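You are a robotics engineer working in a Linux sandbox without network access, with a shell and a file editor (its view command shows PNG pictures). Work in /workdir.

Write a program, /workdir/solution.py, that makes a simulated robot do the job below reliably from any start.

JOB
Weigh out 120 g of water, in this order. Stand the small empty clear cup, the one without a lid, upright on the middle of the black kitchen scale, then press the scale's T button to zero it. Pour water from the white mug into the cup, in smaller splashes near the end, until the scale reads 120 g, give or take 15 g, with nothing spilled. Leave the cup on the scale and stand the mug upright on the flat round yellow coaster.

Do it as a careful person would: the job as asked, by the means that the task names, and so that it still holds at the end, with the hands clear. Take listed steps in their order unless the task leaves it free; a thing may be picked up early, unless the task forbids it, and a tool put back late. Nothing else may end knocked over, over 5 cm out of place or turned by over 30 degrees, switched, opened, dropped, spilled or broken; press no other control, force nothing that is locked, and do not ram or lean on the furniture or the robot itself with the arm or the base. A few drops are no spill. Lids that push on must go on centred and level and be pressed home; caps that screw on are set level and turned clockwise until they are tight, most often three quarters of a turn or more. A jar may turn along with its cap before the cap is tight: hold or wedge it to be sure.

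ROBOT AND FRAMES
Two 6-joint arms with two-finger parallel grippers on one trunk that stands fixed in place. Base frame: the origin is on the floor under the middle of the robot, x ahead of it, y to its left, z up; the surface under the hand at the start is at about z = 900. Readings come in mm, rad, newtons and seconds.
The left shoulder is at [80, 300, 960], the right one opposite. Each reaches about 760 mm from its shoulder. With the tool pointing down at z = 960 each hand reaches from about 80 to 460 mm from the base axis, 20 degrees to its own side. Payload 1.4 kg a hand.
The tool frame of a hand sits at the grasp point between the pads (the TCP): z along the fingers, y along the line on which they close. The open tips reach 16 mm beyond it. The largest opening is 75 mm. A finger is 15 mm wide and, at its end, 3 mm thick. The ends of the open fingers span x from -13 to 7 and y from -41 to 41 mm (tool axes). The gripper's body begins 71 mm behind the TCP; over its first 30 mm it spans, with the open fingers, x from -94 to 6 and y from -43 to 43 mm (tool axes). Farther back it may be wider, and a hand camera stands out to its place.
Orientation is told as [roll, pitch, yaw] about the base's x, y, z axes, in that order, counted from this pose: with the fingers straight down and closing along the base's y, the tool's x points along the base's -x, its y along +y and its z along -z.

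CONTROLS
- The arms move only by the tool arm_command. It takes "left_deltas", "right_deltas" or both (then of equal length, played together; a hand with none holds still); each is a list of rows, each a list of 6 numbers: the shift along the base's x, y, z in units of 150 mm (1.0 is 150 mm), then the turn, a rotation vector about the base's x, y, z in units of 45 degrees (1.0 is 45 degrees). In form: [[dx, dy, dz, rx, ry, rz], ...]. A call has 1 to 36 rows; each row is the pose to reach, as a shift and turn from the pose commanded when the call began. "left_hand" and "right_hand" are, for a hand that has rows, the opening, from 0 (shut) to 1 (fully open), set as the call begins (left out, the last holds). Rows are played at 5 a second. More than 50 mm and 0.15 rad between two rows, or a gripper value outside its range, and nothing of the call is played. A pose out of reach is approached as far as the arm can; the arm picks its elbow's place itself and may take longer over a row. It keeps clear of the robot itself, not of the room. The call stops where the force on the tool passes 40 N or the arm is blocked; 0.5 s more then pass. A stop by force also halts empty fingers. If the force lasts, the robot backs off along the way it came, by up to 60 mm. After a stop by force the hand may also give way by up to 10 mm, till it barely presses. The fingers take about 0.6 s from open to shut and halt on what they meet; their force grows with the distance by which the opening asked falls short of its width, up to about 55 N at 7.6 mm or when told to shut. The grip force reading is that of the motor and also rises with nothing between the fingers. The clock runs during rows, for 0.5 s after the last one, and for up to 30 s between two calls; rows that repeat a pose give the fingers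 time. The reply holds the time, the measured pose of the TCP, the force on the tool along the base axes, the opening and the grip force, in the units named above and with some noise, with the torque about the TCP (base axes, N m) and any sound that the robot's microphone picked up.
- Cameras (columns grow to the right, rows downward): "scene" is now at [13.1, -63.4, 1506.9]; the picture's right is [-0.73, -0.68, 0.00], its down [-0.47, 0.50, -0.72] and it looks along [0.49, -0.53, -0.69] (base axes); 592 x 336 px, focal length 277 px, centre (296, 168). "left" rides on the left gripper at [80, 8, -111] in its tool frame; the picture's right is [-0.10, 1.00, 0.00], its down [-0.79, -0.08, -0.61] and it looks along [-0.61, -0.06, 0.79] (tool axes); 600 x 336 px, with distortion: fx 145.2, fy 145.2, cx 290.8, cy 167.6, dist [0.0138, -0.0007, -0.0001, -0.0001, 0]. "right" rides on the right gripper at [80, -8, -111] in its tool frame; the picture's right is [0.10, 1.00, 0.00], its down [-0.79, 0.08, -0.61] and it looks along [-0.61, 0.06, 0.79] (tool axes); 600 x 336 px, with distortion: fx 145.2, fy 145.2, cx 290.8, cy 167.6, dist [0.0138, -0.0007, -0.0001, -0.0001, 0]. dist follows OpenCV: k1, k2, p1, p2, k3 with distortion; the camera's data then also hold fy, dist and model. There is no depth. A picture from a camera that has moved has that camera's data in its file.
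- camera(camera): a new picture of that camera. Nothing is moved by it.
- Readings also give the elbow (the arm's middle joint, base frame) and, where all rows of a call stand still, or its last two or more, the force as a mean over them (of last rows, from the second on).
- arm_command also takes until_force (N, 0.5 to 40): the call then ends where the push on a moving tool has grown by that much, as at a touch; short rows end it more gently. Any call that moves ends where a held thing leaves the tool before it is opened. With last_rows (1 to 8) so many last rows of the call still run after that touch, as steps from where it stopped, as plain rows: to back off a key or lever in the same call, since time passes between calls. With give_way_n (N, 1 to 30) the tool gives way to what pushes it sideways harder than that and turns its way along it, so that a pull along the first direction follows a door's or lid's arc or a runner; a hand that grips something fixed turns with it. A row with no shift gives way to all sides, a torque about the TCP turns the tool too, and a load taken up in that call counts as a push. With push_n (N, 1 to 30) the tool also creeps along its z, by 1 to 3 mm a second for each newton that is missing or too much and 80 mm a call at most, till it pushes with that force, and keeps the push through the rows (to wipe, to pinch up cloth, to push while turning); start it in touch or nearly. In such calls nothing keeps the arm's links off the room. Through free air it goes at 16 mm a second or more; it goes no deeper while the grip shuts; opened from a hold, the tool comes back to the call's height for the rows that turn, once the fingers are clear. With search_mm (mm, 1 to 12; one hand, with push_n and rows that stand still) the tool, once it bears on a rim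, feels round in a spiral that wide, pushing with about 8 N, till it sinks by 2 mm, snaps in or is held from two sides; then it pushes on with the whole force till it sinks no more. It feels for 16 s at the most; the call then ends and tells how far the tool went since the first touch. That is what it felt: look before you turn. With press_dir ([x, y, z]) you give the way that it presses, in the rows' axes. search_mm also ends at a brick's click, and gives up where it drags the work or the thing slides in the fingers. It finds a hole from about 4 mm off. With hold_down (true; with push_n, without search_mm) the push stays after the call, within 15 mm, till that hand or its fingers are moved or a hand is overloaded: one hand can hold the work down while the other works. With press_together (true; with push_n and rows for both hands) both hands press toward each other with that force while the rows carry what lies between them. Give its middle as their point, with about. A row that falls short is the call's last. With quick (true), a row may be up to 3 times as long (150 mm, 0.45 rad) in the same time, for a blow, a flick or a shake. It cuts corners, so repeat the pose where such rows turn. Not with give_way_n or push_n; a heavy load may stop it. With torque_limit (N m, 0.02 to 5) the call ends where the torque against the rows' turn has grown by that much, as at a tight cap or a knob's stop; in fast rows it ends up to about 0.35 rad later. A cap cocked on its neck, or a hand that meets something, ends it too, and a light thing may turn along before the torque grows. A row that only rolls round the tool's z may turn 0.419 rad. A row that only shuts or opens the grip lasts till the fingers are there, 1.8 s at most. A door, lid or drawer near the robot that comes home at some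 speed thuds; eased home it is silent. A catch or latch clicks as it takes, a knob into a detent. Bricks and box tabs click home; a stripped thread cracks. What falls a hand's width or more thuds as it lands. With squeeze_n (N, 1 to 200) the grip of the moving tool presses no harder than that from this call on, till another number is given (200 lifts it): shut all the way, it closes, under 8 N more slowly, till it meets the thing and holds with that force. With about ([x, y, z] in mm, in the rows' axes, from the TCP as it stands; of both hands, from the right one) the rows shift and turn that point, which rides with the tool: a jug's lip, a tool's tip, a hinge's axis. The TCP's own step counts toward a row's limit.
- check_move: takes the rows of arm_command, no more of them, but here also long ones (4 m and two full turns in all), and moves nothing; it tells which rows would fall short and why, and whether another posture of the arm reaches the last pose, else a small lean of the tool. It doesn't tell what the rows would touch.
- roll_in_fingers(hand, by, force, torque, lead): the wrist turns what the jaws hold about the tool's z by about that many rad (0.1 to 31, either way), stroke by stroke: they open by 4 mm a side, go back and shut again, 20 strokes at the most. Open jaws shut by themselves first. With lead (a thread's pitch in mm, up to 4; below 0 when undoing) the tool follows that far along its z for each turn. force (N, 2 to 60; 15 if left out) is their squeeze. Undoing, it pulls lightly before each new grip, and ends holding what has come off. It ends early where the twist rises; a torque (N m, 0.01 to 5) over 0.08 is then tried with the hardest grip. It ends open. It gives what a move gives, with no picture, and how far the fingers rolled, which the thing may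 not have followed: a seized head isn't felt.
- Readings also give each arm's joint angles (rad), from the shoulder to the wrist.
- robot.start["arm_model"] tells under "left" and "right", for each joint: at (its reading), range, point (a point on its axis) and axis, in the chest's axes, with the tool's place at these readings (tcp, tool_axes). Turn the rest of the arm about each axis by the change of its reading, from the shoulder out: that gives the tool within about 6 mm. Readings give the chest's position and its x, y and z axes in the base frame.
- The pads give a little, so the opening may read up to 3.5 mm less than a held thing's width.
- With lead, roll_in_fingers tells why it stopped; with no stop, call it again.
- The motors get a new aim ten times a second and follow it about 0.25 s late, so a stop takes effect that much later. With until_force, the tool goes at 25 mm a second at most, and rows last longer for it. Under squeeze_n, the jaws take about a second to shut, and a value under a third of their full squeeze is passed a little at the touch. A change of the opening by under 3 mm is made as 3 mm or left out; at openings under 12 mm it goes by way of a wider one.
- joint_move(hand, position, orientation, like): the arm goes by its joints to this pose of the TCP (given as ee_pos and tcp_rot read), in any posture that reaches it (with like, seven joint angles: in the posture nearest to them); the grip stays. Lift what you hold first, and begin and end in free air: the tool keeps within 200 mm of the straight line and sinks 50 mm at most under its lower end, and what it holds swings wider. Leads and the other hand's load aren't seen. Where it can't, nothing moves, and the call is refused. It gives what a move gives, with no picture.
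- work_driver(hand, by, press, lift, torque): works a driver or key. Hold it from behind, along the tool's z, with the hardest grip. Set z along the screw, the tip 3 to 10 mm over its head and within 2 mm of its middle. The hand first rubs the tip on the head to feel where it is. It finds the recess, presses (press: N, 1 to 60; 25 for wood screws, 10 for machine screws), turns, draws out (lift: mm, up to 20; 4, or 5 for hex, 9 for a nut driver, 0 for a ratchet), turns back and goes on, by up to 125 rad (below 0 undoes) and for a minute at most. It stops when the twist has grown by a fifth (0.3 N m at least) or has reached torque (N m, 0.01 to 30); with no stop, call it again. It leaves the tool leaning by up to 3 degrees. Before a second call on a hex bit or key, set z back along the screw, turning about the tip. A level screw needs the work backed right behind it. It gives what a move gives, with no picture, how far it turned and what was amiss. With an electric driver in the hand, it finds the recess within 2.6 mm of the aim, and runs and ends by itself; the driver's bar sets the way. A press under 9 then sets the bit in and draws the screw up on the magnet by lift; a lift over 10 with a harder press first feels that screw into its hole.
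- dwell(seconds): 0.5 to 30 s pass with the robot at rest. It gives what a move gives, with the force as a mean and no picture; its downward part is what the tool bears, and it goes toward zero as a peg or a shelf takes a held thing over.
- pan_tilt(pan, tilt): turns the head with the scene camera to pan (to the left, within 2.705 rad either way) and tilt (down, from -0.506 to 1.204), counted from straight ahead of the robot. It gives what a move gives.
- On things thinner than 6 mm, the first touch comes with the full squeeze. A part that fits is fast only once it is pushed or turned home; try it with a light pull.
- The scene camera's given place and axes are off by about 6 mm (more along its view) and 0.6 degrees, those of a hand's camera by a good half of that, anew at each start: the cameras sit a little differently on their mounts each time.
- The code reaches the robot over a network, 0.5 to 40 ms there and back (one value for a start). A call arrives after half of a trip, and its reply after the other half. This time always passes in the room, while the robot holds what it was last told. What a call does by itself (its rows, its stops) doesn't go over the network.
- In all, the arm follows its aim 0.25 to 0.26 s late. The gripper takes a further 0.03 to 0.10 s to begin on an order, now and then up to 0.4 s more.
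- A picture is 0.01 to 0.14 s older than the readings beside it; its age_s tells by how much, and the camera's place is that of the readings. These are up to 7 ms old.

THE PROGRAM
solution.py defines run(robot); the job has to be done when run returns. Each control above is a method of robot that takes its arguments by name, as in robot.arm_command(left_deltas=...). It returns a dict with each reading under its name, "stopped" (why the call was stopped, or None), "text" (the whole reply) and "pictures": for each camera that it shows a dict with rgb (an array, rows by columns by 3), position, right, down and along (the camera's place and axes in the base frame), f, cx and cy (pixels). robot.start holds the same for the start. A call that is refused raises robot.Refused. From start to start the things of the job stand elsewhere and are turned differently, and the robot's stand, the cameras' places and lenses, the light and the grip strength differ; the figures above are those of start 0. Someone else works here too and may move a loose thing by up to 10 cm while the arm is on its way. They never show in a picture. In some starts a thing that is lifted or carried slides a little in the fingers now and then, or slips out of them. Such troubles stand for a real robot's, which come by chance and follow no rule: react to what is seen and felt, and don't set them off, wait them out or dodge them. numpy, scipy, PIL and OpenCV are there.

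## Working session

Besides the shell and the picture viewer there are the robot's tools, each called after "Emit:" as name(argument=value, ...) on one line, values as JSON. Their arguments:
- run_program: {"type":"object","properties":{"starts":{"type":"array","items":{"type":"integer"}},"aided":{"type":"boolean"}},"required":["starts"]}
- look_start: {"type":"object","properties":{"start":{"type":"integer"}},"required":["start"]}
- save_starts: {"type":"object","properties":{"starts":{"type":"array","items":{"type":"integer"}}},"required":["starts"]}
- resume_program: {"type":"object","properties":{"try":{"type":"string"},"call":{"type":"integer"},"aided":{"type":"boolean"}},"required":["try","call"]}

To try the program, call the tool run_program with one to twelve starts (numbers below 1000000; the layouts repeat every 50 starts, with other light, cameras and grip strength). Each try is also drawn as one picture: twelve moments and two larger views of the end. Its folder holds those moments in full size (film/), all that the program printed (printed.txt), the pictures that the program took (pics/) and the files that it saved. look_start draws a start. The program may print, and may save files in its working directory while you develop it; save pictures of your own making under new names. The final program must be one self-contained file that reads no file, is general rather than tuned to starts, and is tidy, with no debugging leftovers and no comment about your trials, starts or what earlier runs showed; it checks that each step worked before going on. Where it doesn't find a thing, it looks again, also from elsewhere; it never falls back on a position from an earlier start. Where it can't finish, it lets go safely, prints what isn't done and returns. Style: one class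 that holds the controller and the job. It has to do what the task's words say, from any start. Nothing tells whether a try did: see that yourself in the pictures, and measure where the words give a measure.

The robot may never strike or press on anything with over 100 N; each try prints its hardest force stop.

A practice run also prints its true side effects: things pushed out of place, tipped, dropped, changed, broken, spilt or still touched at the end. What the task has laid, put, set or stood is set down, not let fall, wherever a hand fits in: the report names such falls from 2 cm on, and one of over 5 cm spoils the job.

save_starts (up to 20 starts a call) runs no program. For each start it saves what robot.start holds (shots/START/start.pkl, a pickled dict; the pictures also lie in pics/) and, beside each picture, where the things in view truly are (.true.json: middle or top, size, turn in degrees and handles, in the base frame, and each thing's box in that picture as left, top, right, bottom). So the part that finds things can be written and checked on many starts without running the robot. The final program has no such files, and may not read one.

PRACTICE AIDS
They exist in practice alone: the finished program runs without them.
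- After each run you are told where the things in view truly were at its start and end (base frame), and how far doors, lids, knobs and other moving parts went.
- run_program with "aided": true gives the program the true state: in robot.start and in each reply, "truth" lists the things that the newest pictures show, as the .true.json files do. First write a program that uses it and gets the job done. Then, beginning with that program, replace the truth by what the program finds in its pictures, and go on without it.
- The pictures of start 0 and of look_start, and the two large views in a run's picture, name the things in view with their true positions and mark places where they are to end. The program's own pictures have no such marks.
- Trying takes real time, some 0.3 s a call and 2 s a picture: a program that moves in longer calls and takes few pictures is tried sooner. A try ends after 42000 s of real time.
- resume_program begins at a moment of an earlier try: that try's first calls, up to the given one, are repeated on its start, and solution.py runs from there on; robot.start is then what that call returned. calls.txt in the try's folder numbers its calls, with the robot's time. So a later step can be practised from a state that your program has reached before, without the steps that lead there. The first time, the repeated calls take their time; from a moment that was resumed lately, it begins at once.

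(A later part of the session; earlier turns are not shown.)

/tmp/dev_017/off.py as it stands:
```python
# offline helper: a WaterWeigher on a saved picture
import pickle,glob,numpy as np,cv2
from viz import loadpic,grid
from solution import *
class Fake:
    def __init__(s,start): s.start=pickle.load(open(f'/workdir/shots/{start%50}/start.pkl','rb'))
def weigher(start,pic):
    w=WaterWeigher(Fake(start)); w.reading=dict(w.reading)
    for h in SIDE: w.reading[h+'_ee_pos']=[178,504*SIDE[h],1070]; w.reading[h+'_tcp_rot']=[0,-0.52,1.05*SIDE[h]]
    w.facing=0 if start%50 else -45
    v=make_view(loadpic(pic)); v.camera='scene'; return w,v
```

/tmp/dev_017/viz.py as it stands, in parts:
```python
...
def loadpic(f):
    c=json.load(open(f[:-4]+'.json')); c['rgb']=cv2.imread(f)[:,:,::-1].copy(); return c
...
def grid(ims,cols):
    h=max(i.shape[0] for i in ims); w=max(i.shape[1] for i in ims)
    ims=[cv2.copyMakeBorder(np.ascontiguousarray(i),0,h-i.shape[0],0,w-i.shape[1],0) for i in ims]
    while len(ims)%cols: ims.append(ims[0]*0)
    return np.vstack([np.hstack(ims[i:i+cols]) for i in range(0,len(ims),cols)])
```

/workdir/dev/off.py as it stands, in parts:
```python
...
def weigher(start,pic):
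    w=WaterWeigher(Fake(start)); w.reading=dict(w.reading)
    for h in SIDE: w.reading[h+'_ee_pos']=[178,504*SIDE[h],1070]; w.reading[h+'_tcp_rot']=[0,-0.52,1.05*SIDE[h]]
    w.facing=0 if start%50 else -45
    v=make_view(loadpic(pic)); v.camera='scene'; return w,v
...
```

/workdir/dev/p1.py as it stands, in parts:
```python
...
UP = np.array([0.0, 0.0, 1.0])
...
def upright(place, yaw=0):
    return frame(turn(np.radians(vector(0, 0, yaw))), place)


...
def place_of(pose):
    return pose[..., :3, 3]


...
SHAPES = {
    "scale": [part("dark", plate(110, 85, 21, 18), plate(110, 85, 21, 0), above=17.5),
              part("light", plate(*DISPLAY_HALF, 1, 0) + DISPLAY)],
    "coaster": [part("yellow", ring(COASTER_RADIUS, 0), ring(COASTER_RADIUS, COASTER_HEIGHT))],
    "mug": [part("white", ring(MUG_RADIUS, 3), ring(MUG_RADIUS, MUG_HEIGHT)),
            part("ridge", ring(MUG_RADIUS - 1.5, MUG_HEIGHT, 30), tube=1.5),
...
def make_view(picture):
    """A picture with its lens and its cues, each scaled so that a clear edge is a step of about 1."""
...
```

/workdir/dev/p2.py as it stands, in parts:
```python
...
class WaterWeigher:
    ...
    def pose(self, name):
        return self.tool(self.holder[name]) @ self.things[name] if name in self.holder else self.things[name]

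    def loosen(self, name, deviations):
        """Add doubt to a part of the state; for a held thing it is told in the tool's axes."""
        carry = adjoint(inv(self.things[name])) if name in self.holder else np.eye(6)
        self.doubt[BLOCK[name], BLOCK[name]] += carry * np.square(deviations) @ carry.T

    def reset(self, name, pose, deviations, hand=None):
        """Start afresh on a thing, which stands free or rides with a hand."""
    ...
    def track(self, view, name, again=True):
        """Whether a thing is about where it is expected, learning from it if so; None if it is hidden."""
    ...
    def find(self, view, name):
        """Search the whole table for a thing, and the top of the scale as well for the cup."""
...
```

Emit:
run_program(starts=[200,201,202,203,204,205,206,207,208,209,210,211])

```text
start 200: the program ran to its end; ended at 322 s after 267 calls; force stops 0; side effects: none; picture: runs/025_start200/film.png
truly, at the start (base frame, mm): rinsing cup middle [610.0, -288.0, 943.0], turned -47.0 degrees; kitchen scale pan top [486.0, -359.0, 918.0], turned -135.0 degrees; kitchen scale tare button middle [374.0, -325.0, 919.0], slid to -0.0 (shut 0.0, open 2.0); plastic mug middle [228.0, -580.0, 955.0], turned 116.0 degrees; round coaster middle [420.0, -556.0, 902.0], turned 34.0 degrees; kitchen scale middle [474.0, -346.0, 909.0], turned -135.0 degrees; dryer heat dial middle [404.0, -729.0, 944.0], turned to -45.0 degrees (shut -45.0, open 45.0); dryer start button middle [368.0, -781.0, 968.0], slid to -0.0 (shut 0.0, open 2.0); dryer power switch middle [372.0, -772.0, 928.0], slid to 0.0 (shut 0.0, open 9.0); cracked print middle [546.0, -599.0, 914.0], turned -155.0 degrees; sorting tray middle [217.0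, -825.0, 917.0], turned -135.0 degrees; toy sailboat middle [602.0, -652.0, 923.0], turned -125.0 degrees; filament dryer middle [533.0, -816.0, 952.0], turned -135.0 degrees
truly, at the end (base frame, mm): rinsing cup middle [487.0, -360.0, 961.0], turned -56.0 degrees; kitchen scale pan top [486.0, -359.0, 918.0], turned -135.0 degrees; kitchen scale tare button middle [374.0, -325.0, 919.0], slid to -0.0 (shut 0.0, open 2.0); plastic mug middle [408.0, -549.0, 959.0], turned 145.0 degrees; round coaster middle [420.0, -556.0, 902.0], turned 34.0 degrees; sorting tray middle [217.0, -825.0, 917.0], turned -135.0 degrees; green sun gear middle [290.0, -714.0, 912.0], turned to 0.0 degrees (shut 0.0, open 360.0); gear bearing middle [290.0, -714.0, 907.0], turned -135.0 degrees
truly, parts that move: kitchen scale tare button slides from 0 (shut) to 2 (open) mm: -0 at the start, -0 to 2 on the way, -0 at the end; dryer heat dial turns from -45 (shut) to 45 (open) degrees: -45 at the start, -45 to -45 on the way, -45 at the end; dryer start button slides from 0 (shut) to 2 (open) mm: -0 at the start, -0 to -0 on the way, -0 at the end; dryer power switch slides from 0 (shut) to 9 (open) mm: 0 at the start, 0 to 0 on the way, 0 at the end; green gear turns from 0 (shut) to 360 (open) degrees: -0 at the start, -0 to -0 on the way, -0 at the end; green gear turns from 0 (shut) to 360 (open) degrees: -0 at the start, -0 to -0 on the way, -0 at the end; green gear turns from 0 (shut) to 360 (open) degrees: -0 at the start, -0 to -0 on the way, -0 at the end; green sun gear turns from 0 (shut) to 360 (open) degrees: 0 at the start, 0 to 0 on the way, 0 at the end
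Done: the scale shows 118 g.

start 201: the program ran to its end; ended at 277 s after 227 calls; force stops 0; side effects: none; picture: runs/025_start201/film.png
truly, at the start (base frame, mm): rinsing cup middle [589.0, 331.0, 943.0], turned -111.0 degrees; kitchen scale pan top [548.0, 90.0, 918.0], turned -90.0 degrees; kitchen scale tare button middle [444.0, 35.0, 919.0], slid to -0.0 (shut 0.0, open 2.0); plastic mug middle [446.0, -132.0, 955.0], turned 41.0 degrees; round coaster middle [638.0, -146.0, 902.0], turned -133.0 degrees; kitchen scale middle [530.0, 90.0, 909.0], turned -90.0 degrees; gear bearing middle [660.0, -300.0, 907.0], turned -90.0 degrees; sorting tray middle [687.0, -430.0, 917.0], turned -90.0 degrees; sponge middle [700.0, 390.0, 916.0]; chick figurine middle [672.0, 480.0, 920.0], turned -60.0 degrees; sanding block middle [720.0, 280.0, 915.0], turned -2.0 degrees; fox figurine middle [667.0, 529.0, 925.0], turned -100.0 degrees; plastic scraper middle [725.0, 212.0, 906.0], turned -90.0 degrees
truly, at the end (base frame, mm): rinsing cup middle [548.0, 89.0, 961.0], turned -138.0 degrees; kitchen scale pan top [548.0, 90.0, 918.0], turned -90.0 degrees; kitchen scale tare button middle [444.0, 35.0, 919.0], slid to -0.0 (shut 0.0, open 2.0); plastic mug middle [624.0, -155.0, 959.0], turned -161.0 degrees; round coaster middle [638.0, -146.0, 902.0], turned -133.0 degrees
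truly, parts that move: kitchen scale tare button slides from 0 (shut) to 2 (open) mm: -0 at the start, -0 to 2 on the way, -0 at the end; dryer heat dial turns from -45 (shut) to 45 (open) degrees: -45 at the start, -45 to -45 on the way, -45 at the end; dryer start button slides from 0 (shut) to 2 (open) mm: -0 at the start, -0 to -0 on the way, -0 at the end; dryer lid turns from 0 (shut) to 100 (open) degrees: -0 at the start, -0 to -0 on the way, -0 at the end; green sun gear turns from 0 (shut) to 360 (open) degrees: 0 at the start, 0 to 0 on the way, 0 at the end; dryer power switch slides from 0 (shut) to 9 (open) mm: 0 at the start, 0 to 0 on the way, 0 at the end; green gear turns from 0 (shut) to 360 (open) degrees: -0 at the start, -0 to -0 on the way, -0 at the end; green gear turns from 0 (shut) to 360 (open) degrees: -0 at the start, -0 to -0 on the way, -0 at the end
Done: the scale shows 124 g.

start 202: the program ran to its end; ended at 280 s after 231 calls; force stops 0; side effects: none; picture: runs/025_start202/film.png
truly, at the start (base frame, mm): rinsing cup middle [646.0, 271.0, 943.0], turned -24.0 degrees; kitchen scale pan top [598.0, 90.0, 918.0], turned -90.0 degrees; kitchen scale tare button middle [494.0, 35.0, 919.0], slid to -0.0 (shut 0.0, open 2.0); plastic mug middle [484.0, -116.0, 955.0], turned -1.0 degrees; round coaster middle [713.0, -181.0, 902.0], turned 98.0 degrees; kitchen scale middle [580.0, 90.0, 909.0], turned -90.0 degrees; gear bearing middle [710.0, -300.0, 907.0], turned -90.0 degrees; sorting tray middle [737.0, -430.0, 917.0], turned -90.0 degrees; sponge middle [750.0, 390.0, 916.0]; chick figurine middle [722.0, 480.0, 920.0], turned -60.0 degrees; sanding block middle [770.0, 280.0, 915.0],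 turned -2.0 degrees; plastic scraper middle [775.0, 212.0, 906.0], turned -90.0 degrees; fox figurine middle [717.0, 529.0, 925.0], turned -100.0 degrees; dryer heat dial middle [801.0, -230.0, 944.0], turned to -45.0 degrees (shut -45.0, open 45.0); dryer power switch middle [809.0, -283.0, 928.0], slid to 0.0 (shut 0.0, open 9.0); dryer start button middle [812.0, -292.0, 968.0], slid to -0.0 (shut 0.0, open 2.0)
truly, at the end (base frame, mm): rinsing cup middle [601.0, 87.0, 961.0], turned -43.0 degrees; kitchen scale pan top [598.0, 90.0, 918.0], turned -90.0 degrees; kitchen scale tare button middle [494.0, 35.0, 919.0], slid to -0.0 (shut 0.0, open 2.0); plastic mug middle [701.0, -187.0, 959.0], turned -171.0 degrees; round coaster middle [713.0, -181.0, 902.0], turned 98.0 degrees
truly, parts that move: kitchen scale tare button slides from 0 (shut) to 2 (open) mm: -0 at the start, -0 to 2 on the way, -0 at the end; dryer heat dial turns from -45 (shut) to 45 (open) degrees: -45 at the start, -45 to -45 on the way, -45 at the end; dryer power switch slides from 0 (shut) to 9 (open) mm: 0 at the start, 0 to 0 on the way, 0 at the end; dryer start button slides from 0 (shut) to 2 (open) mm: -0 at the start, -0 to -0 on the way, -0 at the end; green gear turns from 0 (shut) to 360 (open) degrees: -0 at the start, -0 to -0 on the way, -0 at the end; green gear turns from 0 (shut) to 360 (open) degrees: -0 at the start, -0 to -0 on the way, -0 at the end; green gear turns from 0 (shut) to 360 (open) degrees: -0 at the start, -0 to -0 on the way, -0 at the end; green sun gear turns from 0 (shut) to 360 (open) degrees: 0 at the start, 0 to 0 on the way, 0 at the end
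Done: the scale shows 121 g.

start 203: the program ran to its end; ended at 289 s after 240 calls; force stops 0; side effects: none; picture: runs/025_start203/film.png
truly, at the start (base frame, mm): rinsing cup middle [545.0, 312.0, 943.0], turned 146.0 degrees; kitchen scale pan top [598.0, 140.0, 918.0], turned -90.0 degrees; kitchen scale tare button middle [494.0, 85.0, 919.0], slid to -0.0 (shut 0.0, open 2.0); plastic mug middle [497.0, -68.0, 955.0], turned 143.0 degrees; round coaster middle [662.0, -107.0, 902.0], turned -28.0 degrees; gear bearing middle [710.0, -250.0, 907.0], turned -90.0 degrees; sorting tray middle [737.0, -380.0, 917.0], turned -90.0 degrees; dryer power switch middle [809.0, -233.0, 928.0], slid to 0.0 (shut 0.0, open 9.0); dryer heat dial middle [801.0, -180.0, 944.0], turned to -45.0 degrees (shut -45.0, open 45.0); fox figurine middle [717.0, 579.0, 925.0], turned -100.0 degrees; chick figurine middle [722.0, 530.0, 920.0], turned -60.0 degrees; penguin figurine middle [719.0, 639.0, 927.0], turned -70.0 degrees
truly, at the end (base frame, mm): rinsing cup middle [599.0, 139.0, 961.0], turned 123.0 degrees; kitchen scale pan top [598.0, 140.0, 918.0], turned -90.0 degrees; kitchen scale tare button middle [494.0, 85.0, 919.0], slid to -0.0 (shut 0.0, open 2.0); plastic mug middle [646.0, -113.0, 959.0], turned -162.0 degrees; round coaster middle [662.0, -107.0, 902.0], turned -28.0 degrees
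truly, parts that move: kitchen scale tare button slides from 0 (shut) to 2 (open) mm: -0 at the start, -0 to 2 on the way, -0 at the end; dryer power switch slides from 0 (shut) to 9 (open) mm: 0 at the start, 0 to 0 on the way, 0 at the end; dryer heat dial turns from -45 (shut) to 45 (open) degrees: -45 at the start, -45 to -45 on the way, -45 at the end; green sun gear turns from 0 (shut) to 360 (open) degrees: 0 at the start, 0 to 0 on the way, 0 at the end; dryer start button slides from 0 (shut) to 2 (open) mm: -0 at the start, -0 to -0 on the way, -0 at the end; dryer lid turns from 0 (shut) to 100 (open) degrees: -0 at the start, -0 to -0 on the way, -0 at the end; green gear turns from 0 (shut) to 360 (open) degrees: -0 at the start, -0 to -0 on the way, -0 at the end; green gear turns from 0 (shut) to 360 (open) degrees: -0 at the start, -0 to -0 on the way, -0 at the end
Done: the scale shows 116 g.

start 204: the program ran to its end; ended at 212 s after 175 calls; force stops 0; side effects: none; picture: runs/025_start204/film.png
truly, at the start (base frame, mm): rinsing cup middle [536.0, 277.0, 943.0], turned 95.0 degrees; kitchen scale pan top [548.0, 90.0, 918.0], turned -90.0 degrees; kitchen scale tare button middle [444.0, 35.0, 919.0], slid to -0.0 (shut 0.0, open 2.0); plastic mug middle [474.0, -205.0, 955.0], turned 173.0 degrees; round coaster middle [644.0, -86.0, 902.0], turned -80.0 degrees; kitchen scale middle [530.0, 90.0, 909.0], turned -90.0 degrees; gear bearing middle [660.0, -300.0, 907.0], turned -90.0 degrees; sorting tray middle [687.0, -430.0, 917.0], turned -90.0 degrees; sponge middle [700.0, 390.0, 916.0]; chick figurine middle [672.0, 480.0, 920.0], turned -60.0 degrees; sanding block middle [720.0, 280.0, 915.0],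 turned -2.0 degrees; fox figurine middle [667.0, 529.0, 925.0], turned -100.0 degrees; plastic scraper middle [725.0, 212.0, 906.0], turned -90.0 degrees
truly, at the end (base frame, mm): rinsing cup middle [551.0, 87.0, 961.0], turned 74.0 degrees; kitchen scale pan top [548.0, 90.0, 918.0], turned -90.0 degrees; kitchen scale tare button middle [444.0, 35.0, 919.0], slid to -0.0 (shut 0.0, open 2.0); plastic mug middle [634.0, -93.0, 959.0], turned -159.0 degrees; round coaster middle [645.0, -86.0, 902.0], turned -80.0 degrees
truly, parts that move: kitchen scale tare button slides from 0 (shut) to 2 (open) mm: -0 at the start, -0 to 2 on the way, -0 at the end; dryer heat dial turns from -45 (shut) to 45 (open) degrees: -45 at the start, -45 to -45 on the way, -45 at the end; green sun gear turns from 0 (shut) to 360 (open) degrees: 0 at the start, 0 to 0 on the way, 0 at the end; dryer start button slides from 0 (shut) to 2 (open) mm: -0 at the start, -0 to -0 on the way, -0 at the end; dryer power switch slides from 0 (shut) to 9 (open) mm: 0 at the start, 0 to 0 on the way, 0 at the end; green gear turns from 0 (shut) to 360 (open) degrees: -0 at the start, -0 to -0 on the way, -0 at the end; green gear turns from 0 (shut) to 360 (open) degrees: -0 at the start, -0 to -0 on the way, -0 at the end; green gear turns from 0 (shut) to 360 (open) degrees: -0 at the start, -0 to -0 on the way, -0 at the end
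Done: the scale shows 119 g.

start 205: the program ran to its end; ended at 318 s after 253 calls; force stops 0; side effects: none; picture: runs/025_start205/film.png
truly, at the start (base frame, mm): rinsing cup middle [596.0, 258.0, 943.0], turned 20.0 degrees; kitchen scale pan top [598.0, 90.0, 918.0], turned -90.0 degrees; kitchen scale tare button middle [494.0, 35.0, 919.0], slid to -0.0 (shut 0.0, open 2.0); plastic mug middle [621.0, -213.0, 955.0], turned 2.0 degrees; round coaster middle [614.0, -81.0, 902.0], turned -69.0 degrees; kitchen scale middle [580.0, 90.0, 909.0], turned -90.0 degrees; gear bearing middle [710.0, -300.0, 907.0], turned -90.0 degrees; sorting tray middle [737.0, -430.0, 917.0], turned -90.0 degrees; sponge middle [750.0, 390.0, 916.0]; chick figurine middle [722.0, 480.0, 920.0], turned -60.0 degrees; sanding block middle [770.0, 280.0, 915.0], turned -2.0 degrees; plastic scraper middle [775.0, 212.0, 906.0], turned -90.0 degrees; fox figurine middle [717.0, 529.0, 925.0], turned -100.0 degrees; dryer heat dial middle [801.0, -230.0, 944.0], turned to -45.0 degrees (shut -45.0, open 45.0); dryer power switch middle [809.0, -283.0, 928.0], slid to 0.0 (shut 0.0, open 9.0); dryer start button middle [812.0, -292.0, 968.0], slid to -0.0 (shut 0.0, open 2.0)
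truly, at the end (base frame, mm): rinsing cup middle [600.0, 87.0, 961.0], turned 4.0 degrees; kitchen scale pan top [598.0, 90.0, 918.0], turned -90.0 degrees; kitchen scale tare button middle [494.0, 35.0, 919.0], slid to -0.0 (shut 0.0, open 2.0); plastic mug middle [599.0, -90.0, 959.0], turned -159.0 degrees; round coaster middle [614.0, -81.0, 902.0], turned -69.0 degrees
truly, parts that move: kitchen scale tare button slides from 0 (shut) to 2 (open) mm: -0 at the start, -0 to 2 on the way, -0 at the end; dryer heat dial turns from -45 (shut) to 45 (open) degrees: -45 at the start, -45 to -45 on the way, -45 at the end; dryer power switch slides from 0 (shut) to 9 (open) mm: 0 at the start, 0 to 0 on the way, 0 at the end; dryer start button slides from 0 (shut) to 2 (open) mm: -0 at the start, -0 to -0 on the way, -0 at the end; green gear turns from 0 (shut) to 360 (open) degrees: -0 at the start, -0 to -0 on the way, -0 at the end; green gear turns from 0 (shut) to 360 (open) degrees: -0 at the start, -0 to -0 on the way, -0 at the end; green gear turns from 0 (shut) to 360 (open) degrees: -0 at the start, -0 to -0 on the way, -0 at the end; green sun gear turns from 0 (shut) to 360 (open) degrees: 0 at the start, 0 to 0 on the way, 0 at the end
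Done: the scale shows 117 g.

start 206: the program ran to its end; ended at 220 s after 188 calls; force stops 0; side effects: none; picture: runs/025_start206/film.png
truly, at the start (base frame, mm): rinsing cup middle [466.0, 280.0, 943.0], turned 167.0 degrees; kitchen scale pan top [548.0, 90.0, 918.0], turned -90.0 degrees; kitchen scale tare button middle [444.0, 35.0, 919.0], slid to -0.0 (shut 0.0, open 2.0); plastic mug middle [442.0, -175.0, 955.0], turned -150.0 degrees; round coaster middle [647.0, -152.0, 902.0], turned -27.0 degrees; kitchen scale middle [530.0, 90.0, 909.0], turned -90.0 degrees; gear bearing middle [660.0, -300.0, 907.0], turned -90.0 degrees; sorting tray middle [687.0, -430.0, 917.0], turned -90.0 degrees; sponge middle [700.0, 390.0, 916.0]; chick figurine middle [672.0, 480.0, 920.0], turned -60.0 degrees; sanding block middle [720.0, 280.0, 915.0], turned -2.0 degrees; fox figurine middle [667.0, 529.0, 925.0], turned -100.0 degrees; plastic scraper middle [725.0, 212.0, 906.0], turned -90.0 degrees
truly, at the end (base frame, mm): rinsing cup middle [553.0, 88.0, 961.0], turned 144.0 degrees; kitchen scale pan top [548.0, 90.0, 918.0], turned -90.0 degrees; kitchen scale tare button middle [444.0, 35.0, 919.0], slid to -0.0 (shut 0.0, open 2.0); plastic mug middle [633.0, -157.0, 959.0], turned -167.0 degrees; round coaster middle [647.0, -152.0, 902.0], turned -27.0 degrees
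truly, parts that move: kitchen scale tare button slides from 0 (shut) to 2 (open) mm: -0 at the start, -0 to 2 on the way, -0 at the end; dryer heat dial turns from -45 (shut) to 45 (open) degrees: -45 at the start, -45 to -45 on the way, -45 at the end; green sun gear turns from 0 (shut) to 360 (open) degrees: 0 at the start, 0 to 0 on the way, 0 at the end; dryer start button slides from 0 (shut) to 2 (open) mm: -0 at the start, -0 to -0 on the way, -0 at the end; dryer power switch slides from 0 (shut) to 9 (open) mm: 0 at the start, 0 to 0 on the way, 0 at the end; green gear turns from 0 (shut) to 360 (open) degrees: -0 at the start, -0 to -0 on the way, -0 at the end; green gear turns from 0 (shut) to 360 (open) degrees: -0 at the start, -0 to -0 on the way, -0 at the end; green gear turns from 0 (shut) to 360 (open) degrees: -0 at the start, -0 to -0 on the way, -0 at the end
Done: the scale shows 116 g.

start 207: the program ran to its end; ended at 266 s after 222 calls; force stops 0; side effects: none; picture: runs/025_start207/film.png
truly, at the start (base frame, mm): rinsing cup middle [501.0, 336.0, 943.0], turned 90.0 degrees; kitchen scale pan top [548.0, 140.0, 918.0], turned -90.0 degrees; kitchen scale tare button middle [444.0, 85.0, 919.0], slid to -0.0 (shut 0.0, open 2.0); plastic mug middle [459.0, -191.0, 955.0], turned -97.0 degrees; round coaster middle [616.0, -120.0, 902.0], turned 146.0 degrees; gear bearing middle [660.0, -250.0, 907.0], turned -90.0 degrees; sorting tray middle [687.0, -380.0, 917.0], turned -90.0 degrees; fox figurine middle [667.0, 579.0, 925.0], turned -100.0 degrees; chick figurine middle [672.0, 530.0, 920.0], turned -60.0 degrees; penguin figurine middle [669.0, 639.0, 927.0], turned -70.0 degrees; gnome figurine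 middle [672.0, 695.0, 937.0], turned -105.0 degrees; owl figurine middle [668.0, 749.0, 930.0], turned -80.0 degrees; sponge middle [700.0, 440.0, 916.0]
truly, at the end (base frame, mm): rinsing cup middle [549.0, 138.0, 961.0], turned 66.0 degrees; kitchen scale pan top [548.0, 140.0, 918.0], turned -90.0 degrees; kitchen scale tare button middle [444.0, 85.0, 919.0], slid to -0.0 (shut 0.0, open 2.0); plastic mug middle [624.0, -120.0, 959.0], turned -169.0 degrees; round coaster middle [620.0, -119.0, 902.0], turned 144.0 degrees
truly, parts that move: kitchen scale tare button slides from 0 (shut) to 2 (open) mm: -0 at the start, -0 to 2 on the way, -0 at the end; dryer heat dial turns from -45 (shut) to 45 (open) degrees: -45 at the start, -45 to -45 on the way, -45 at the end; green gear turns from 0 (shut) to 360 (open) degrees: -0 at the start, -0 to -0 on the way, -0 at the end; green gear turns from 0 (shut) to 360 (open) degrees: -0 at the start, -0 to -0 on the way, -0 at the end; green sun gear turns from 0 (shut) to 360 (open) degrees: 0 at the start, 0 to 0 on the way, 0 at the end; green gear turns from 0 (shut) to 360 (open) degrees: -0 at the start, -0 to -0 on the way, -0 at the end; green gear turns from 0 (shut) to 360 (open) degrees: -0 at the start, -0 to -0 on the way, -0 at the end; green gear turns from 0 (shut) to 360 (open) degrees: -0 at the start, -0 to -0 on the way, -0 at the end
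Done: the scale shows 116 g.

start 208: the program ran to its end; ended at 262 s after 222 calls; force stops 0; side effects: none; picture: runs/025_start208/film.png
truly, at the start (base frame, mm): rinsing cup middle [466.0, 279.0, 943.0], turned 168.0 degrees; kitchen scale pan top [548.0, 90.0, 918.0], turned -90.0 degrees; kitchen scale tare button middle [444.0, 35.0, 919.0], slid to -0.0 (shut 0.0, open 2.0); plastic mug middle [476.0, -203.0, 955.0], turned 73.0 degrees; round coaster middle [652.0, -178.0, 902.0], turned -76.0 degrees; kitchen scale middle [530.0, 90.0, 909.0], turned -90.0 degrees; gear bearing middle [660.0, -300.0, 907.0], turned -90.0 degrees; sorting tray middle [687.0, -430.0, 917.0], turned -90.0 degrees; sponge middle [700.0, 390.0, 916.0]; chick figurine middle [672.0, 480.0, 920.0], turned -60.0 degrees; sanding block middle [720.0, 280.0, 915.0], turned -2.0 degrees; fox figurine middle [667.0, 529.0, 925.0], turned -100.0 degrees; plastic scraper middle [725.0, 212.0, 906.0], turned -90.0 degrees
truly, at the end (base frame, mm): rinsing cup middle [548.0, 88.0, 961.0], turned 147.0 degrees; kitchen scale pan top [548.0, 90.0, 918.0], turned -90.0 degrees; kitchen scale tare button middle [444.0, 35.0, 919.0], slid to -0.0 (shut 0.0, open 2.0); plastic mug middle [637.0, -183.0, 959.0], turned -169.0 degrees; round coaster middle [652.0, -178.0, 902.0], turned -76.0 degrees
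truly, parts that move: kitchen scale tare button slides from 0 (shut) to 2 (open) mm: -0 at the start, -0 to 2 on the way, -0 at the end; dryer heat dial turns from -45 (shut) to 45 (open) degrees: -45 at the start, -45 to -45 on the way, -45 at the end; dryer start button slides from 0 (shut) to 2 (open) mm: -0 at the start, -0 to -0 on the way, -0 at the end; dryer lid turns from 0 (shut) to 100 (open) degrees: -0 at the start, -0 to -0 on the way, -0 at the end; green gear turns from 0 (shut) to 360 (open) degrees: -0 at the start, -0 to -0 on the way, -0 at the end; green sun gear turns from 0 (shut) to 360 (open) degrees: 0 at the start, 0 to 0 on the way, 0 at the end; dryer power switch slides from 0 (shut) to 9 (open) mm: 0 at the start, 0 to 0 on the way, 0 at the end; green gear turns from 0 (shut) to 360 (open) degrees: -0 at the start, -0 to -0 on the way, -0 at the end
Done: the scale shows 123 g.

start 209: the program ran to its end; ended at 302 s after 255 calls; force stops 0; side effects: none; picture: runs/025_start209/film.png
truly, at the start (base frame, mm): rinsing cup middle [561.0, 281.0, 943.0], turned -50.0 degrees; kitchen scale pan top [548.0, 90.0, 918.0], turned -90.0 degrees; kitchen scale tare button middle [444.0, 35.0, 919.0], slid to -0.0 (shut 0.0, open 2.0); plastic mug middle [539.0, -245.0, 955.0], turned -48.0 degrees; round coaster middle [533.0, -93.0, 902.0], turned -79.0 degrees; kitchen scale middle [530.0, 90.0, 909.0], turned -90.0 degrees; gear bearing middle [660.0, -300.0, 907.0], turned -90.0 degrees; sorting tray middle [687.0, -430.0, 917.0], turned -90.0 degrees; sponge middle [700.0, 390.0, 916.0]; chick figurine middle [672.0, 480.0, 920.0], turned -60.0 degrees; sanding block middle [720.0, 280.0, 915.0],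 turned -2.0 degrees; fox figurine middle [667.0, 529.0, 925.0], turned -100.0 degrees; plastic scraper middle [725.0, 212.0, 906.0], turned -90.0 degrees
truly, at the end (base frame, mm): rinsing cup middle [550.0, 87.0, 961.0], turned -73.0 degrees; kitchen scale pan top [548.0, 90.0, 918.0], turned -90.0 degrees; kitchen scale tare button middle [444.0, 35.0, 919.0], slid to -0.0 (shut 0.0, open 2.0); plastic mug middle [518.0, -103.0, 959.0], turned -157.0 degrees; round coaster middle [533.0, -93.0, 902.0], turned -79.0 degrees
truly, parts that move: kitchen scale tare button slides from 0 (shut) to 2 (open) mm: -0 at the start, -0 to 2 on the way, -0 at the end; dryer heat dial turns from -45 (shut) to 45 (open) degrees: -45 at the start, -45 to -45 on the way, -45 at the end; green gear turns from 0 (shut) to 360 (open) degrees: -0 at the start, -0 to -0 on the way, -0 at the end; green gear turns from 0 (shut) to 360 (open) degrees: -0 at the start, -0 to -0 on the way, -0 at the end; green sun gear turns from 0 (shut) to 360 (open) degrees: 0 at the start, 0 to 0 on the way, 0 at the end; green gear turns from 0 (shut) to 360 (open) degrees: -0 at the start, -0 to -0 on the way, -0 at the end; green gear turns from 0 (shut) to 360 (open) degrees: -0 at the start, -0 to -0 on the way, -0 at the end; green gear turns from 0 (shut) to 360 (open) degrees: -0 at the start, -0 to -0 on the way, -0 at the end
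Done: the scale shows 121 g.

start 210: the program ran to its end; ended at 269 s after 218 calls; force stops 0; side effects: none; picture: runs/025_start210/film.png
truly, at the start (base frame, mm): rinsing cup middle [563.0, 183.0, 943.0], turned 50.0 degrees; kitchen scale pan top [548.0, -10.0, 918.0], turned -90.0 degrees; kitchen scale tare button middle [444.0, -65.0, 919.0], slid to -0.0 (shut 0.0, open 2.0); plastic mug middle [520.0, -303.0, 955.0], turned -94.0 degrees; round coaster middle [672.0, -267.0, 902.0], turned -96.0 degrees; gear bearing middle [660.0, -400.0, 907.0], turned -90.0 degrees; kitchen scale middle [530.0, -10.0, 909.0], turned -90.0 degrees; chick figurine middle [672.0, 380.0, 920.0], turned -60.0 degrees; fox figurine middle [667.0, 429.0, 925.0], turned -100.0 degrees; sponge middle [700.0, 290.0, 916.0]; penguin figurine middle [669.0, 489.0, 927.0], turned -70.0 degrees; sanding block middle [720.0, 180.0, 915.0], turned -2.0 degrees; gnome figurine middle [672.0, 545.0, 937.0], turned -105.0 degrees; sorting tray middle [687.0, -530.0, 917.0], turned -90.0 degrees; dryer heat dial middle [751.0, -330.0, 944.0], turned to -45.0 degrees (shut -45.0, open 45.0)
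truly, at the end (base frame, mm): rinsing cup middle [551.0, -15.0, 961.0], turned 37.0 degrees; kitchen scale pan top [548.0, -10.0, 918.0], turned -90.0 degrees; kitchen scale tare button middle [444.0, -65.0, 919.0], slid to -0.0 (shut 0.0, open 2.0); plastic mug middle [657.0, -271.0, 959.0], turned -178.0 degrees; round coaster middle [672.0, -267.0, 902.0], turned -96.0 degrees
truly, parts that move: kitchen scale tare button slides from 0 (shut) to 2 (open) mm: -0 at the start, -0 to 2 on the way, -0 at the end; dryer heat dial turns from -45 (shut) to 45 (open) degrees: -45 at the start, -45 to -45 on the way, -45 at the end; dryer start button slides from 0 (shut) to 2 (open) mm: -0 at the start, -0 to -0 on the way, -0 at the end; green gear turns from 0 (shut) to 360 (open) degrees: -0 at the start, -0 to -0 on the way, -0 at the end; green gear turns from 0 (shut) to 360 (open) degrees: -0 at the start, -0 to -0 on the way, -0 at the end; green sun gear turns from 0 (shut) to 360 (open) degrees: 0 at the start, 0 to 0 on the way, 0 at the end; green gear turns from 0 (shut) to 360 (open) degrees: -0 at the start, -0 to -0 on the way, -0 at the end; green gear turns from 0 (shut) to 360 (open) degrees: -0 at the start, -0 to -0 on the way, -0 at the end
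Done: the scale shows 116 g.

start 211: the program ran to its end; ended at 281 s after 231 calls; force stops 0; side effects: none; picture: runs/025_start211/film.png
truly, at the start (base frame, mm): rinsing cup middle [442.0, 285.0, 943.0], turned -143.0 degrees; kitchen scale pan top [548.0, 90.0, 918.0], turned -90.0 degrees; kitchen scale tare button middle [444.0, 35.0, 919.0], slid to -0.0 (shut 0.0, open 2.0); plastic mug middle [547.0, -216.0, 955.0], turned -18.0 degrees; round coaster middle [582.0, -73.0, 902.0], turned -1.0 degrees; kitchen scale middle [530.0, 90.0, 909.0], turned -90.0 degrees; gear bearing middle [660.0, -300.0, 907.0], turned -90.0 degrees; sorting tray middle [687.0, -430.0, 917.0], turned -90.0 degrees; sponge middle [700.0, 390.0, 916.0]; chick figurine middle [672.0, 480.0, 920.0], turned -60.0 degrees; sanding block middle [720.0, 280.0, 915.0], turned -2.0 degrees; fox figurine middle [667.0, 529.0, 925.0], turned -100.0 degrees; plastic scraper middle [725.0, 212.0, 906.0], turned -90.0 degrees
truly, at the end (base frame, mm): rinsing cup middle [557.0, 87.0, 961.0], turned -158.0 degrees; kitchen scale pan top [548.0, 90.0, 918.0], turned -90.0 degrees; kitchen scale tare button middle [444.0, 35.0, 919.0], slid to -0.0 (shut 0.0, open 2.0); plastic mug middle [567.0, -80.0, 959.0], turned -157.0 degrees; round coaster middle [582.0, -73.0, 902.0], turned -1.0 degrees
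truly, parts that move: kitchen scale tare button slides from 0 (shut) to 2 (open) mm: -0 at the start, -0 to 2 on the way, -0 at the end; dryer heat dial turns from -45 (shut) to 45 (open) degrees: -45 at the start, -45 to -45 on the way, -45 at the end; dryer lid turns from 0 (shut) to 100 (open) degrees: -0 at the start, -0 to -0 on the way, -0 at the end; dryer start button slides from 0 (shut) to 2 (open) mm: -0 at the start, -0 to -0 on the way, -0 at the end; dryer power switch slides from 0 (shut) to 9 (open) mm: 0 at the start, 0 to 0 on the way, 0 at the end; green sun gear turns from 0 (shut) to 360 (open) degrees: 0 at the start, 0 to 0 on the way, 0 at the end; green gear turns from 0 (shut) to 360 (open) degrees: -0 at the start, -0 to -0 on the way, -0 at the end; green gear turns from 0 (shut) to 360 (open) degrees: -0 at the start, -0 to -0 on the way, -0 at the end
Done: the scale shows 115 g.
```

```bash
cd /workdir; ls runs/025_start207 runs/025_start207/film | tr '\n' ' '; cat > dev/disp.py <<'E'
import sys,glob,cv2,numpy as np
from viz import grid
ims=[]
for d in sorted(glob.glob(f'/workdir/runs/{int(sys.argv[1]):03d}_start*')):
    f=sorted(glob.glob(d+'/pics/*_left.png'))[-1]; im=cv2.imread(f)[::-1,::-1][110:,130:470]
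    im=cv2.resize(im,None,fx=1.2,fy=1.2,interpolation=cv2.INTER_CUBIC); cv2.putText(im,d.split('start')[1]+' '+f[-12:-9],(3,16),0,0.6,(255,0,255),2); ims.append(im)
cv2.imwrite('/tmp/m.png',grid(ims,4))
E
./py dev/disp.py 25; ls runs/025_start207/pics | grep png | tail -32 | tr '\n' ' '; grep -v 'camera$\|arm_command$\|dwell$\|pan_tilt$' runs/025*/calls.txt | head
```

```text
runs/025_start207: calls.txt film film.png pics printed.txt solution.py  runs/025_start207/film: 00_0s.png 01_20s.png 02_50s.png 03_73s.png 04_101s.png 05_119s.png 06_146s.png 07_176s.png 08_201s.png 09_235s.png 10_257s.png 11_266s.png 173_scene.png 174_left.png 181_left.png 183_left.png 184_right.png 185_right.png 186_scene.png 187_left.png 192_left.png 194_left.png 195_right.png 196_right.png 197_scene.png 198_left.png 206_left.png 209_left.png 211_left.png 213_left.png 216_right.png 217_right.png 218_scene.png 219_left.png 221_right.png 222_right.png 223_scene.png 224_left.png 226_right.png 227_right.png 228_scene.png 229_left.png 242_scene.png 243_scene.png 
```

View /tmp/m.png

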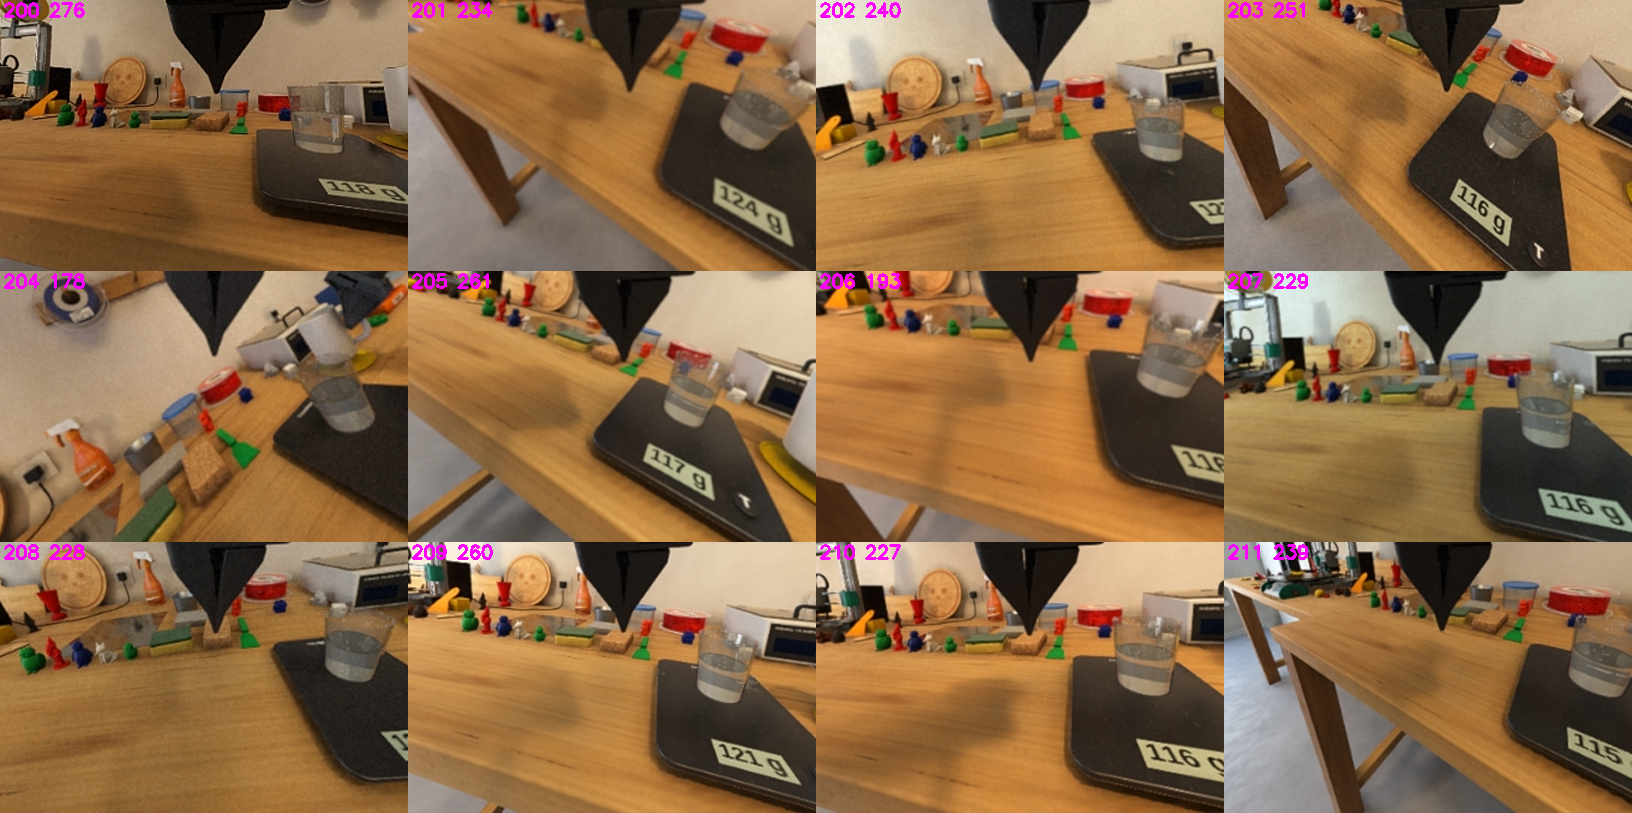

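```bash
cd /workdir; sed -i 's/\[110:,130:470\]/[130:,270:]/' dev/disp.py; ./py - <<'E'
import cv2,glob,numpy as np
from viz import grid
ims=[]
def add(f,t):
    im=cv2.imread(f)
    im=im[110:210,280:430] if 'scene' in f else im[::-1,::-1][116:,270:] if 'left' in f else im[::-1,::-1][116:,135:465]
    im=cv2.resize(im,(420,280),interpolation=cv2.INTER_CUBIC); cv2.putText(im,t,(3,16),0,0.6,(255,0,255),2); ims.append(im)
for s in (202,204,208): add(sorted(glob.glob(f'/workdir/runs/025_start{s}/pics/*_left.png'))[-1],str(s))
for n in ('217_right','222_right','227_right','224_left','229_left','243_scene'): add(f'/workdir/runs/025_start207/pics/{n}.png','207 '+n)
cv2.imwrite('/tmp/m.png',grid(ims,3))
E
tail -32 runs/025_start207/calls.txt | tr '\n' ';'
```

```text
191 228.3 s arm_command;192 228.4 s camera;193 230.1 s dwell;194 230.1 s camera;195 235.1 s arm_command;196 235.1 s camera;197 235.2 s camera;198 235.3 s camera;199 235.3 s camera;200 238.8 s arm_command;201 238.8 s camera;202 238.9 s camera;203 238.9 s camera;204 239.0 s camera;205 243.4 s arm_command;206 243.4 s camera;207 243.6 s camera;208 243.6 s camera;209 243.6 s camera;210 245.0 s arm_command;211 246.4 s arm_command;212 247.5 s arm_command;213 249.1 s arm_command;214 250.2 s arm_command;215 251.6 s arm_command;216 253.4 s arm_command;217 255.5 s arm_command;218 256.9 s arm_command;219 261.9 s arm_command;220 265.6 s arm_command;221 265.7 s camera;222 265.8 s camera;
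```

View /tmp/m.png

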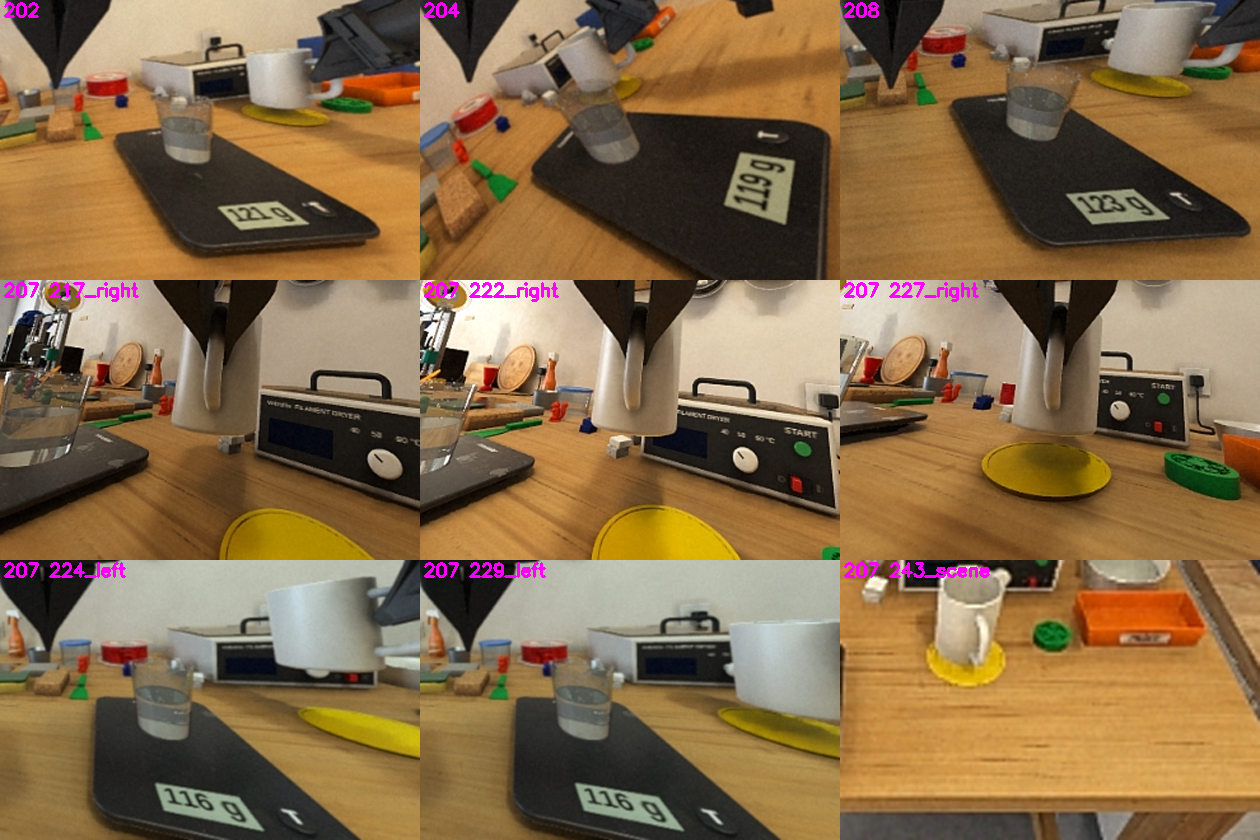

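```bash
cd /workdir; ./py - <<'E'
from off import *
np.set_printoptions(precision=1,suppress=True,linewidth=200)
END={207:((624,-120),-169,(620,-119)),201:((624,-155),-161,(638,-146)),202:((701,-187),-171,(713,-181)),203:((646,-113),-162,(662,-107)),204:((634,-93),-159,(645,-86)),205:((599,-90),-159,(614,-81)),206:((633,-157),-167,(647,-152)),208:((637,-183),-169,(652,-178)),209:((518,-103),-157,(533,-93)),210:((657,-271),-178,(672,-267)),211:((567,-80),-157,(582,-73)),200:((408,-549),145,(420,-556))}
for s,(m,yaw,c) in END.items():
  pics=sorted(glob.glob(f'/workdir/runs/025_start{s}/pics/*_scene.png'))
  ax=np.array(m)-19.5*np.array([np.cos(np.radians(yaw)),np.sin(np.radians(yaw))])
  print(s,'true',ax-c,end=' | ')
  w,v=weigher(s,pics[2])
  for n in SHAPES: w.find(v,n)
  for k in range(4):
    for n in SHAPES: w.track(v,n)
  import copy
  st=copy.deepcopy((w.things,w.mount,w.doubt))
  for dev,cd in ((5,0),(10,2)):
    w.things,w.mount,w.doubt=copy.deepcopy(st)
    w.reset('mug',upright(place_of(w.pose('coaster'))+4*UP,yaw+180),[0,0,.08,dev,dev,0]); w.loosen('coaster',[0,0,0,cd+1,cd+1,0])
    for p in pics[-2:]:
        v2=make_view(loadpic(p)); v2.camera='scene'
        r=[w.track(v2,n) for n in ('scale','coaster','mug')]
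        print(''.join({True:'+',False:'-',None:'?'}[x] for x in r),place_of(w.pose('mug')-w.pose('coaster'))[:2],end=' ')
    print('|',end=' ')
  print()
E
```

```text
207 true [23.1  2.7] | +++ [17.   3.7] +++ [18.3  3.4] | +++ [19.4  3. ] +++ [19.3  3. ] | 
201 true [ 4.4 -2.7] | +++ [ 0.8 -1.3] +++ [ 0.8 -1.3] | +++ [ 0.9 -1.2] +++ [ 0.9 -1.3] | 
202 true [ 7.3 -2.9] | +++ [ 3.  -1.8] +++ [ 3.1 -1.8] | +++ [ 3.2 -1.8] +++ [ 3.2 -1.8] | 
203 true [2.5 0. ] | +++ [ 1.2 -0. ] +++ [ 1. -0.] | +++ [0.6 0.2] +++ [0.3 0.1] | 
204 true [ 7.2 -0. ] | +++ [2.3 0.6] +++ [2.4 0.6] | +++ [2.2 0.8] +++ [2.2 0.8] | 
205 true [ 3.2 -2. ] | +++ [ 0.5 -2.2] +++ [ 0.4 -2.1] | +++ [ 0.5 -1.9] +++ [ 0.5 -1.8] | 
206 true [ 5.  -0.6] | +++ [2.  0.1] +++ [2.1 0.1] | +++ [2.3 0.2] +++ [2.4 0.2] | 
208 true [ 4.1 -1.3] | +++ [ 2.8 -1.5] +++ [ 2.7 -1.4] | +++ [ 2.4 -1. ] +++ [ 2.1 -0.9] | 
209 true [ 2.9 -2.4] | +++ [ 0.1 -2.7] +++ [ 0.  -2.7] | +++ [-0.1 -2.8] +++ [-0.1 -2.8] | 
210 true [ 4.5 -3.3] | +++ [ 2.6 -1.5] +++ [ 2.8 -1.5] | +++ [ 2.9 -1.7] +++ [ 2.9 -1.6] | 
211 true [2.9 0.6] | +++ [0.3 1.7] +++ [0.3 1.8] | +++ [0.4 2.3] +++ [0.4 2.3] | 
200 true [ 4.  -4.2] | Traceback (most recent call last):
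  File "<stdin>", line 11, in <module>
  File "/workdir/solution.py", line 709, in track
    link, fit = self.fit_thing(view, name)
                ~~~~~~~~~~~~~~^^^^^^^^^^^^
  File "/workdir/solution.py", line 703, in fit_thing
    pose = self.pose(name)
  File "/workdir/solution.py", line 633, in pose
    return self.tool(self.holder[name]) @ self.things[name] if name in self.holder else self.things[name]
                                                                                        ~~~~~~~~~~~^^^^^^
KeyError: 'mug'
```

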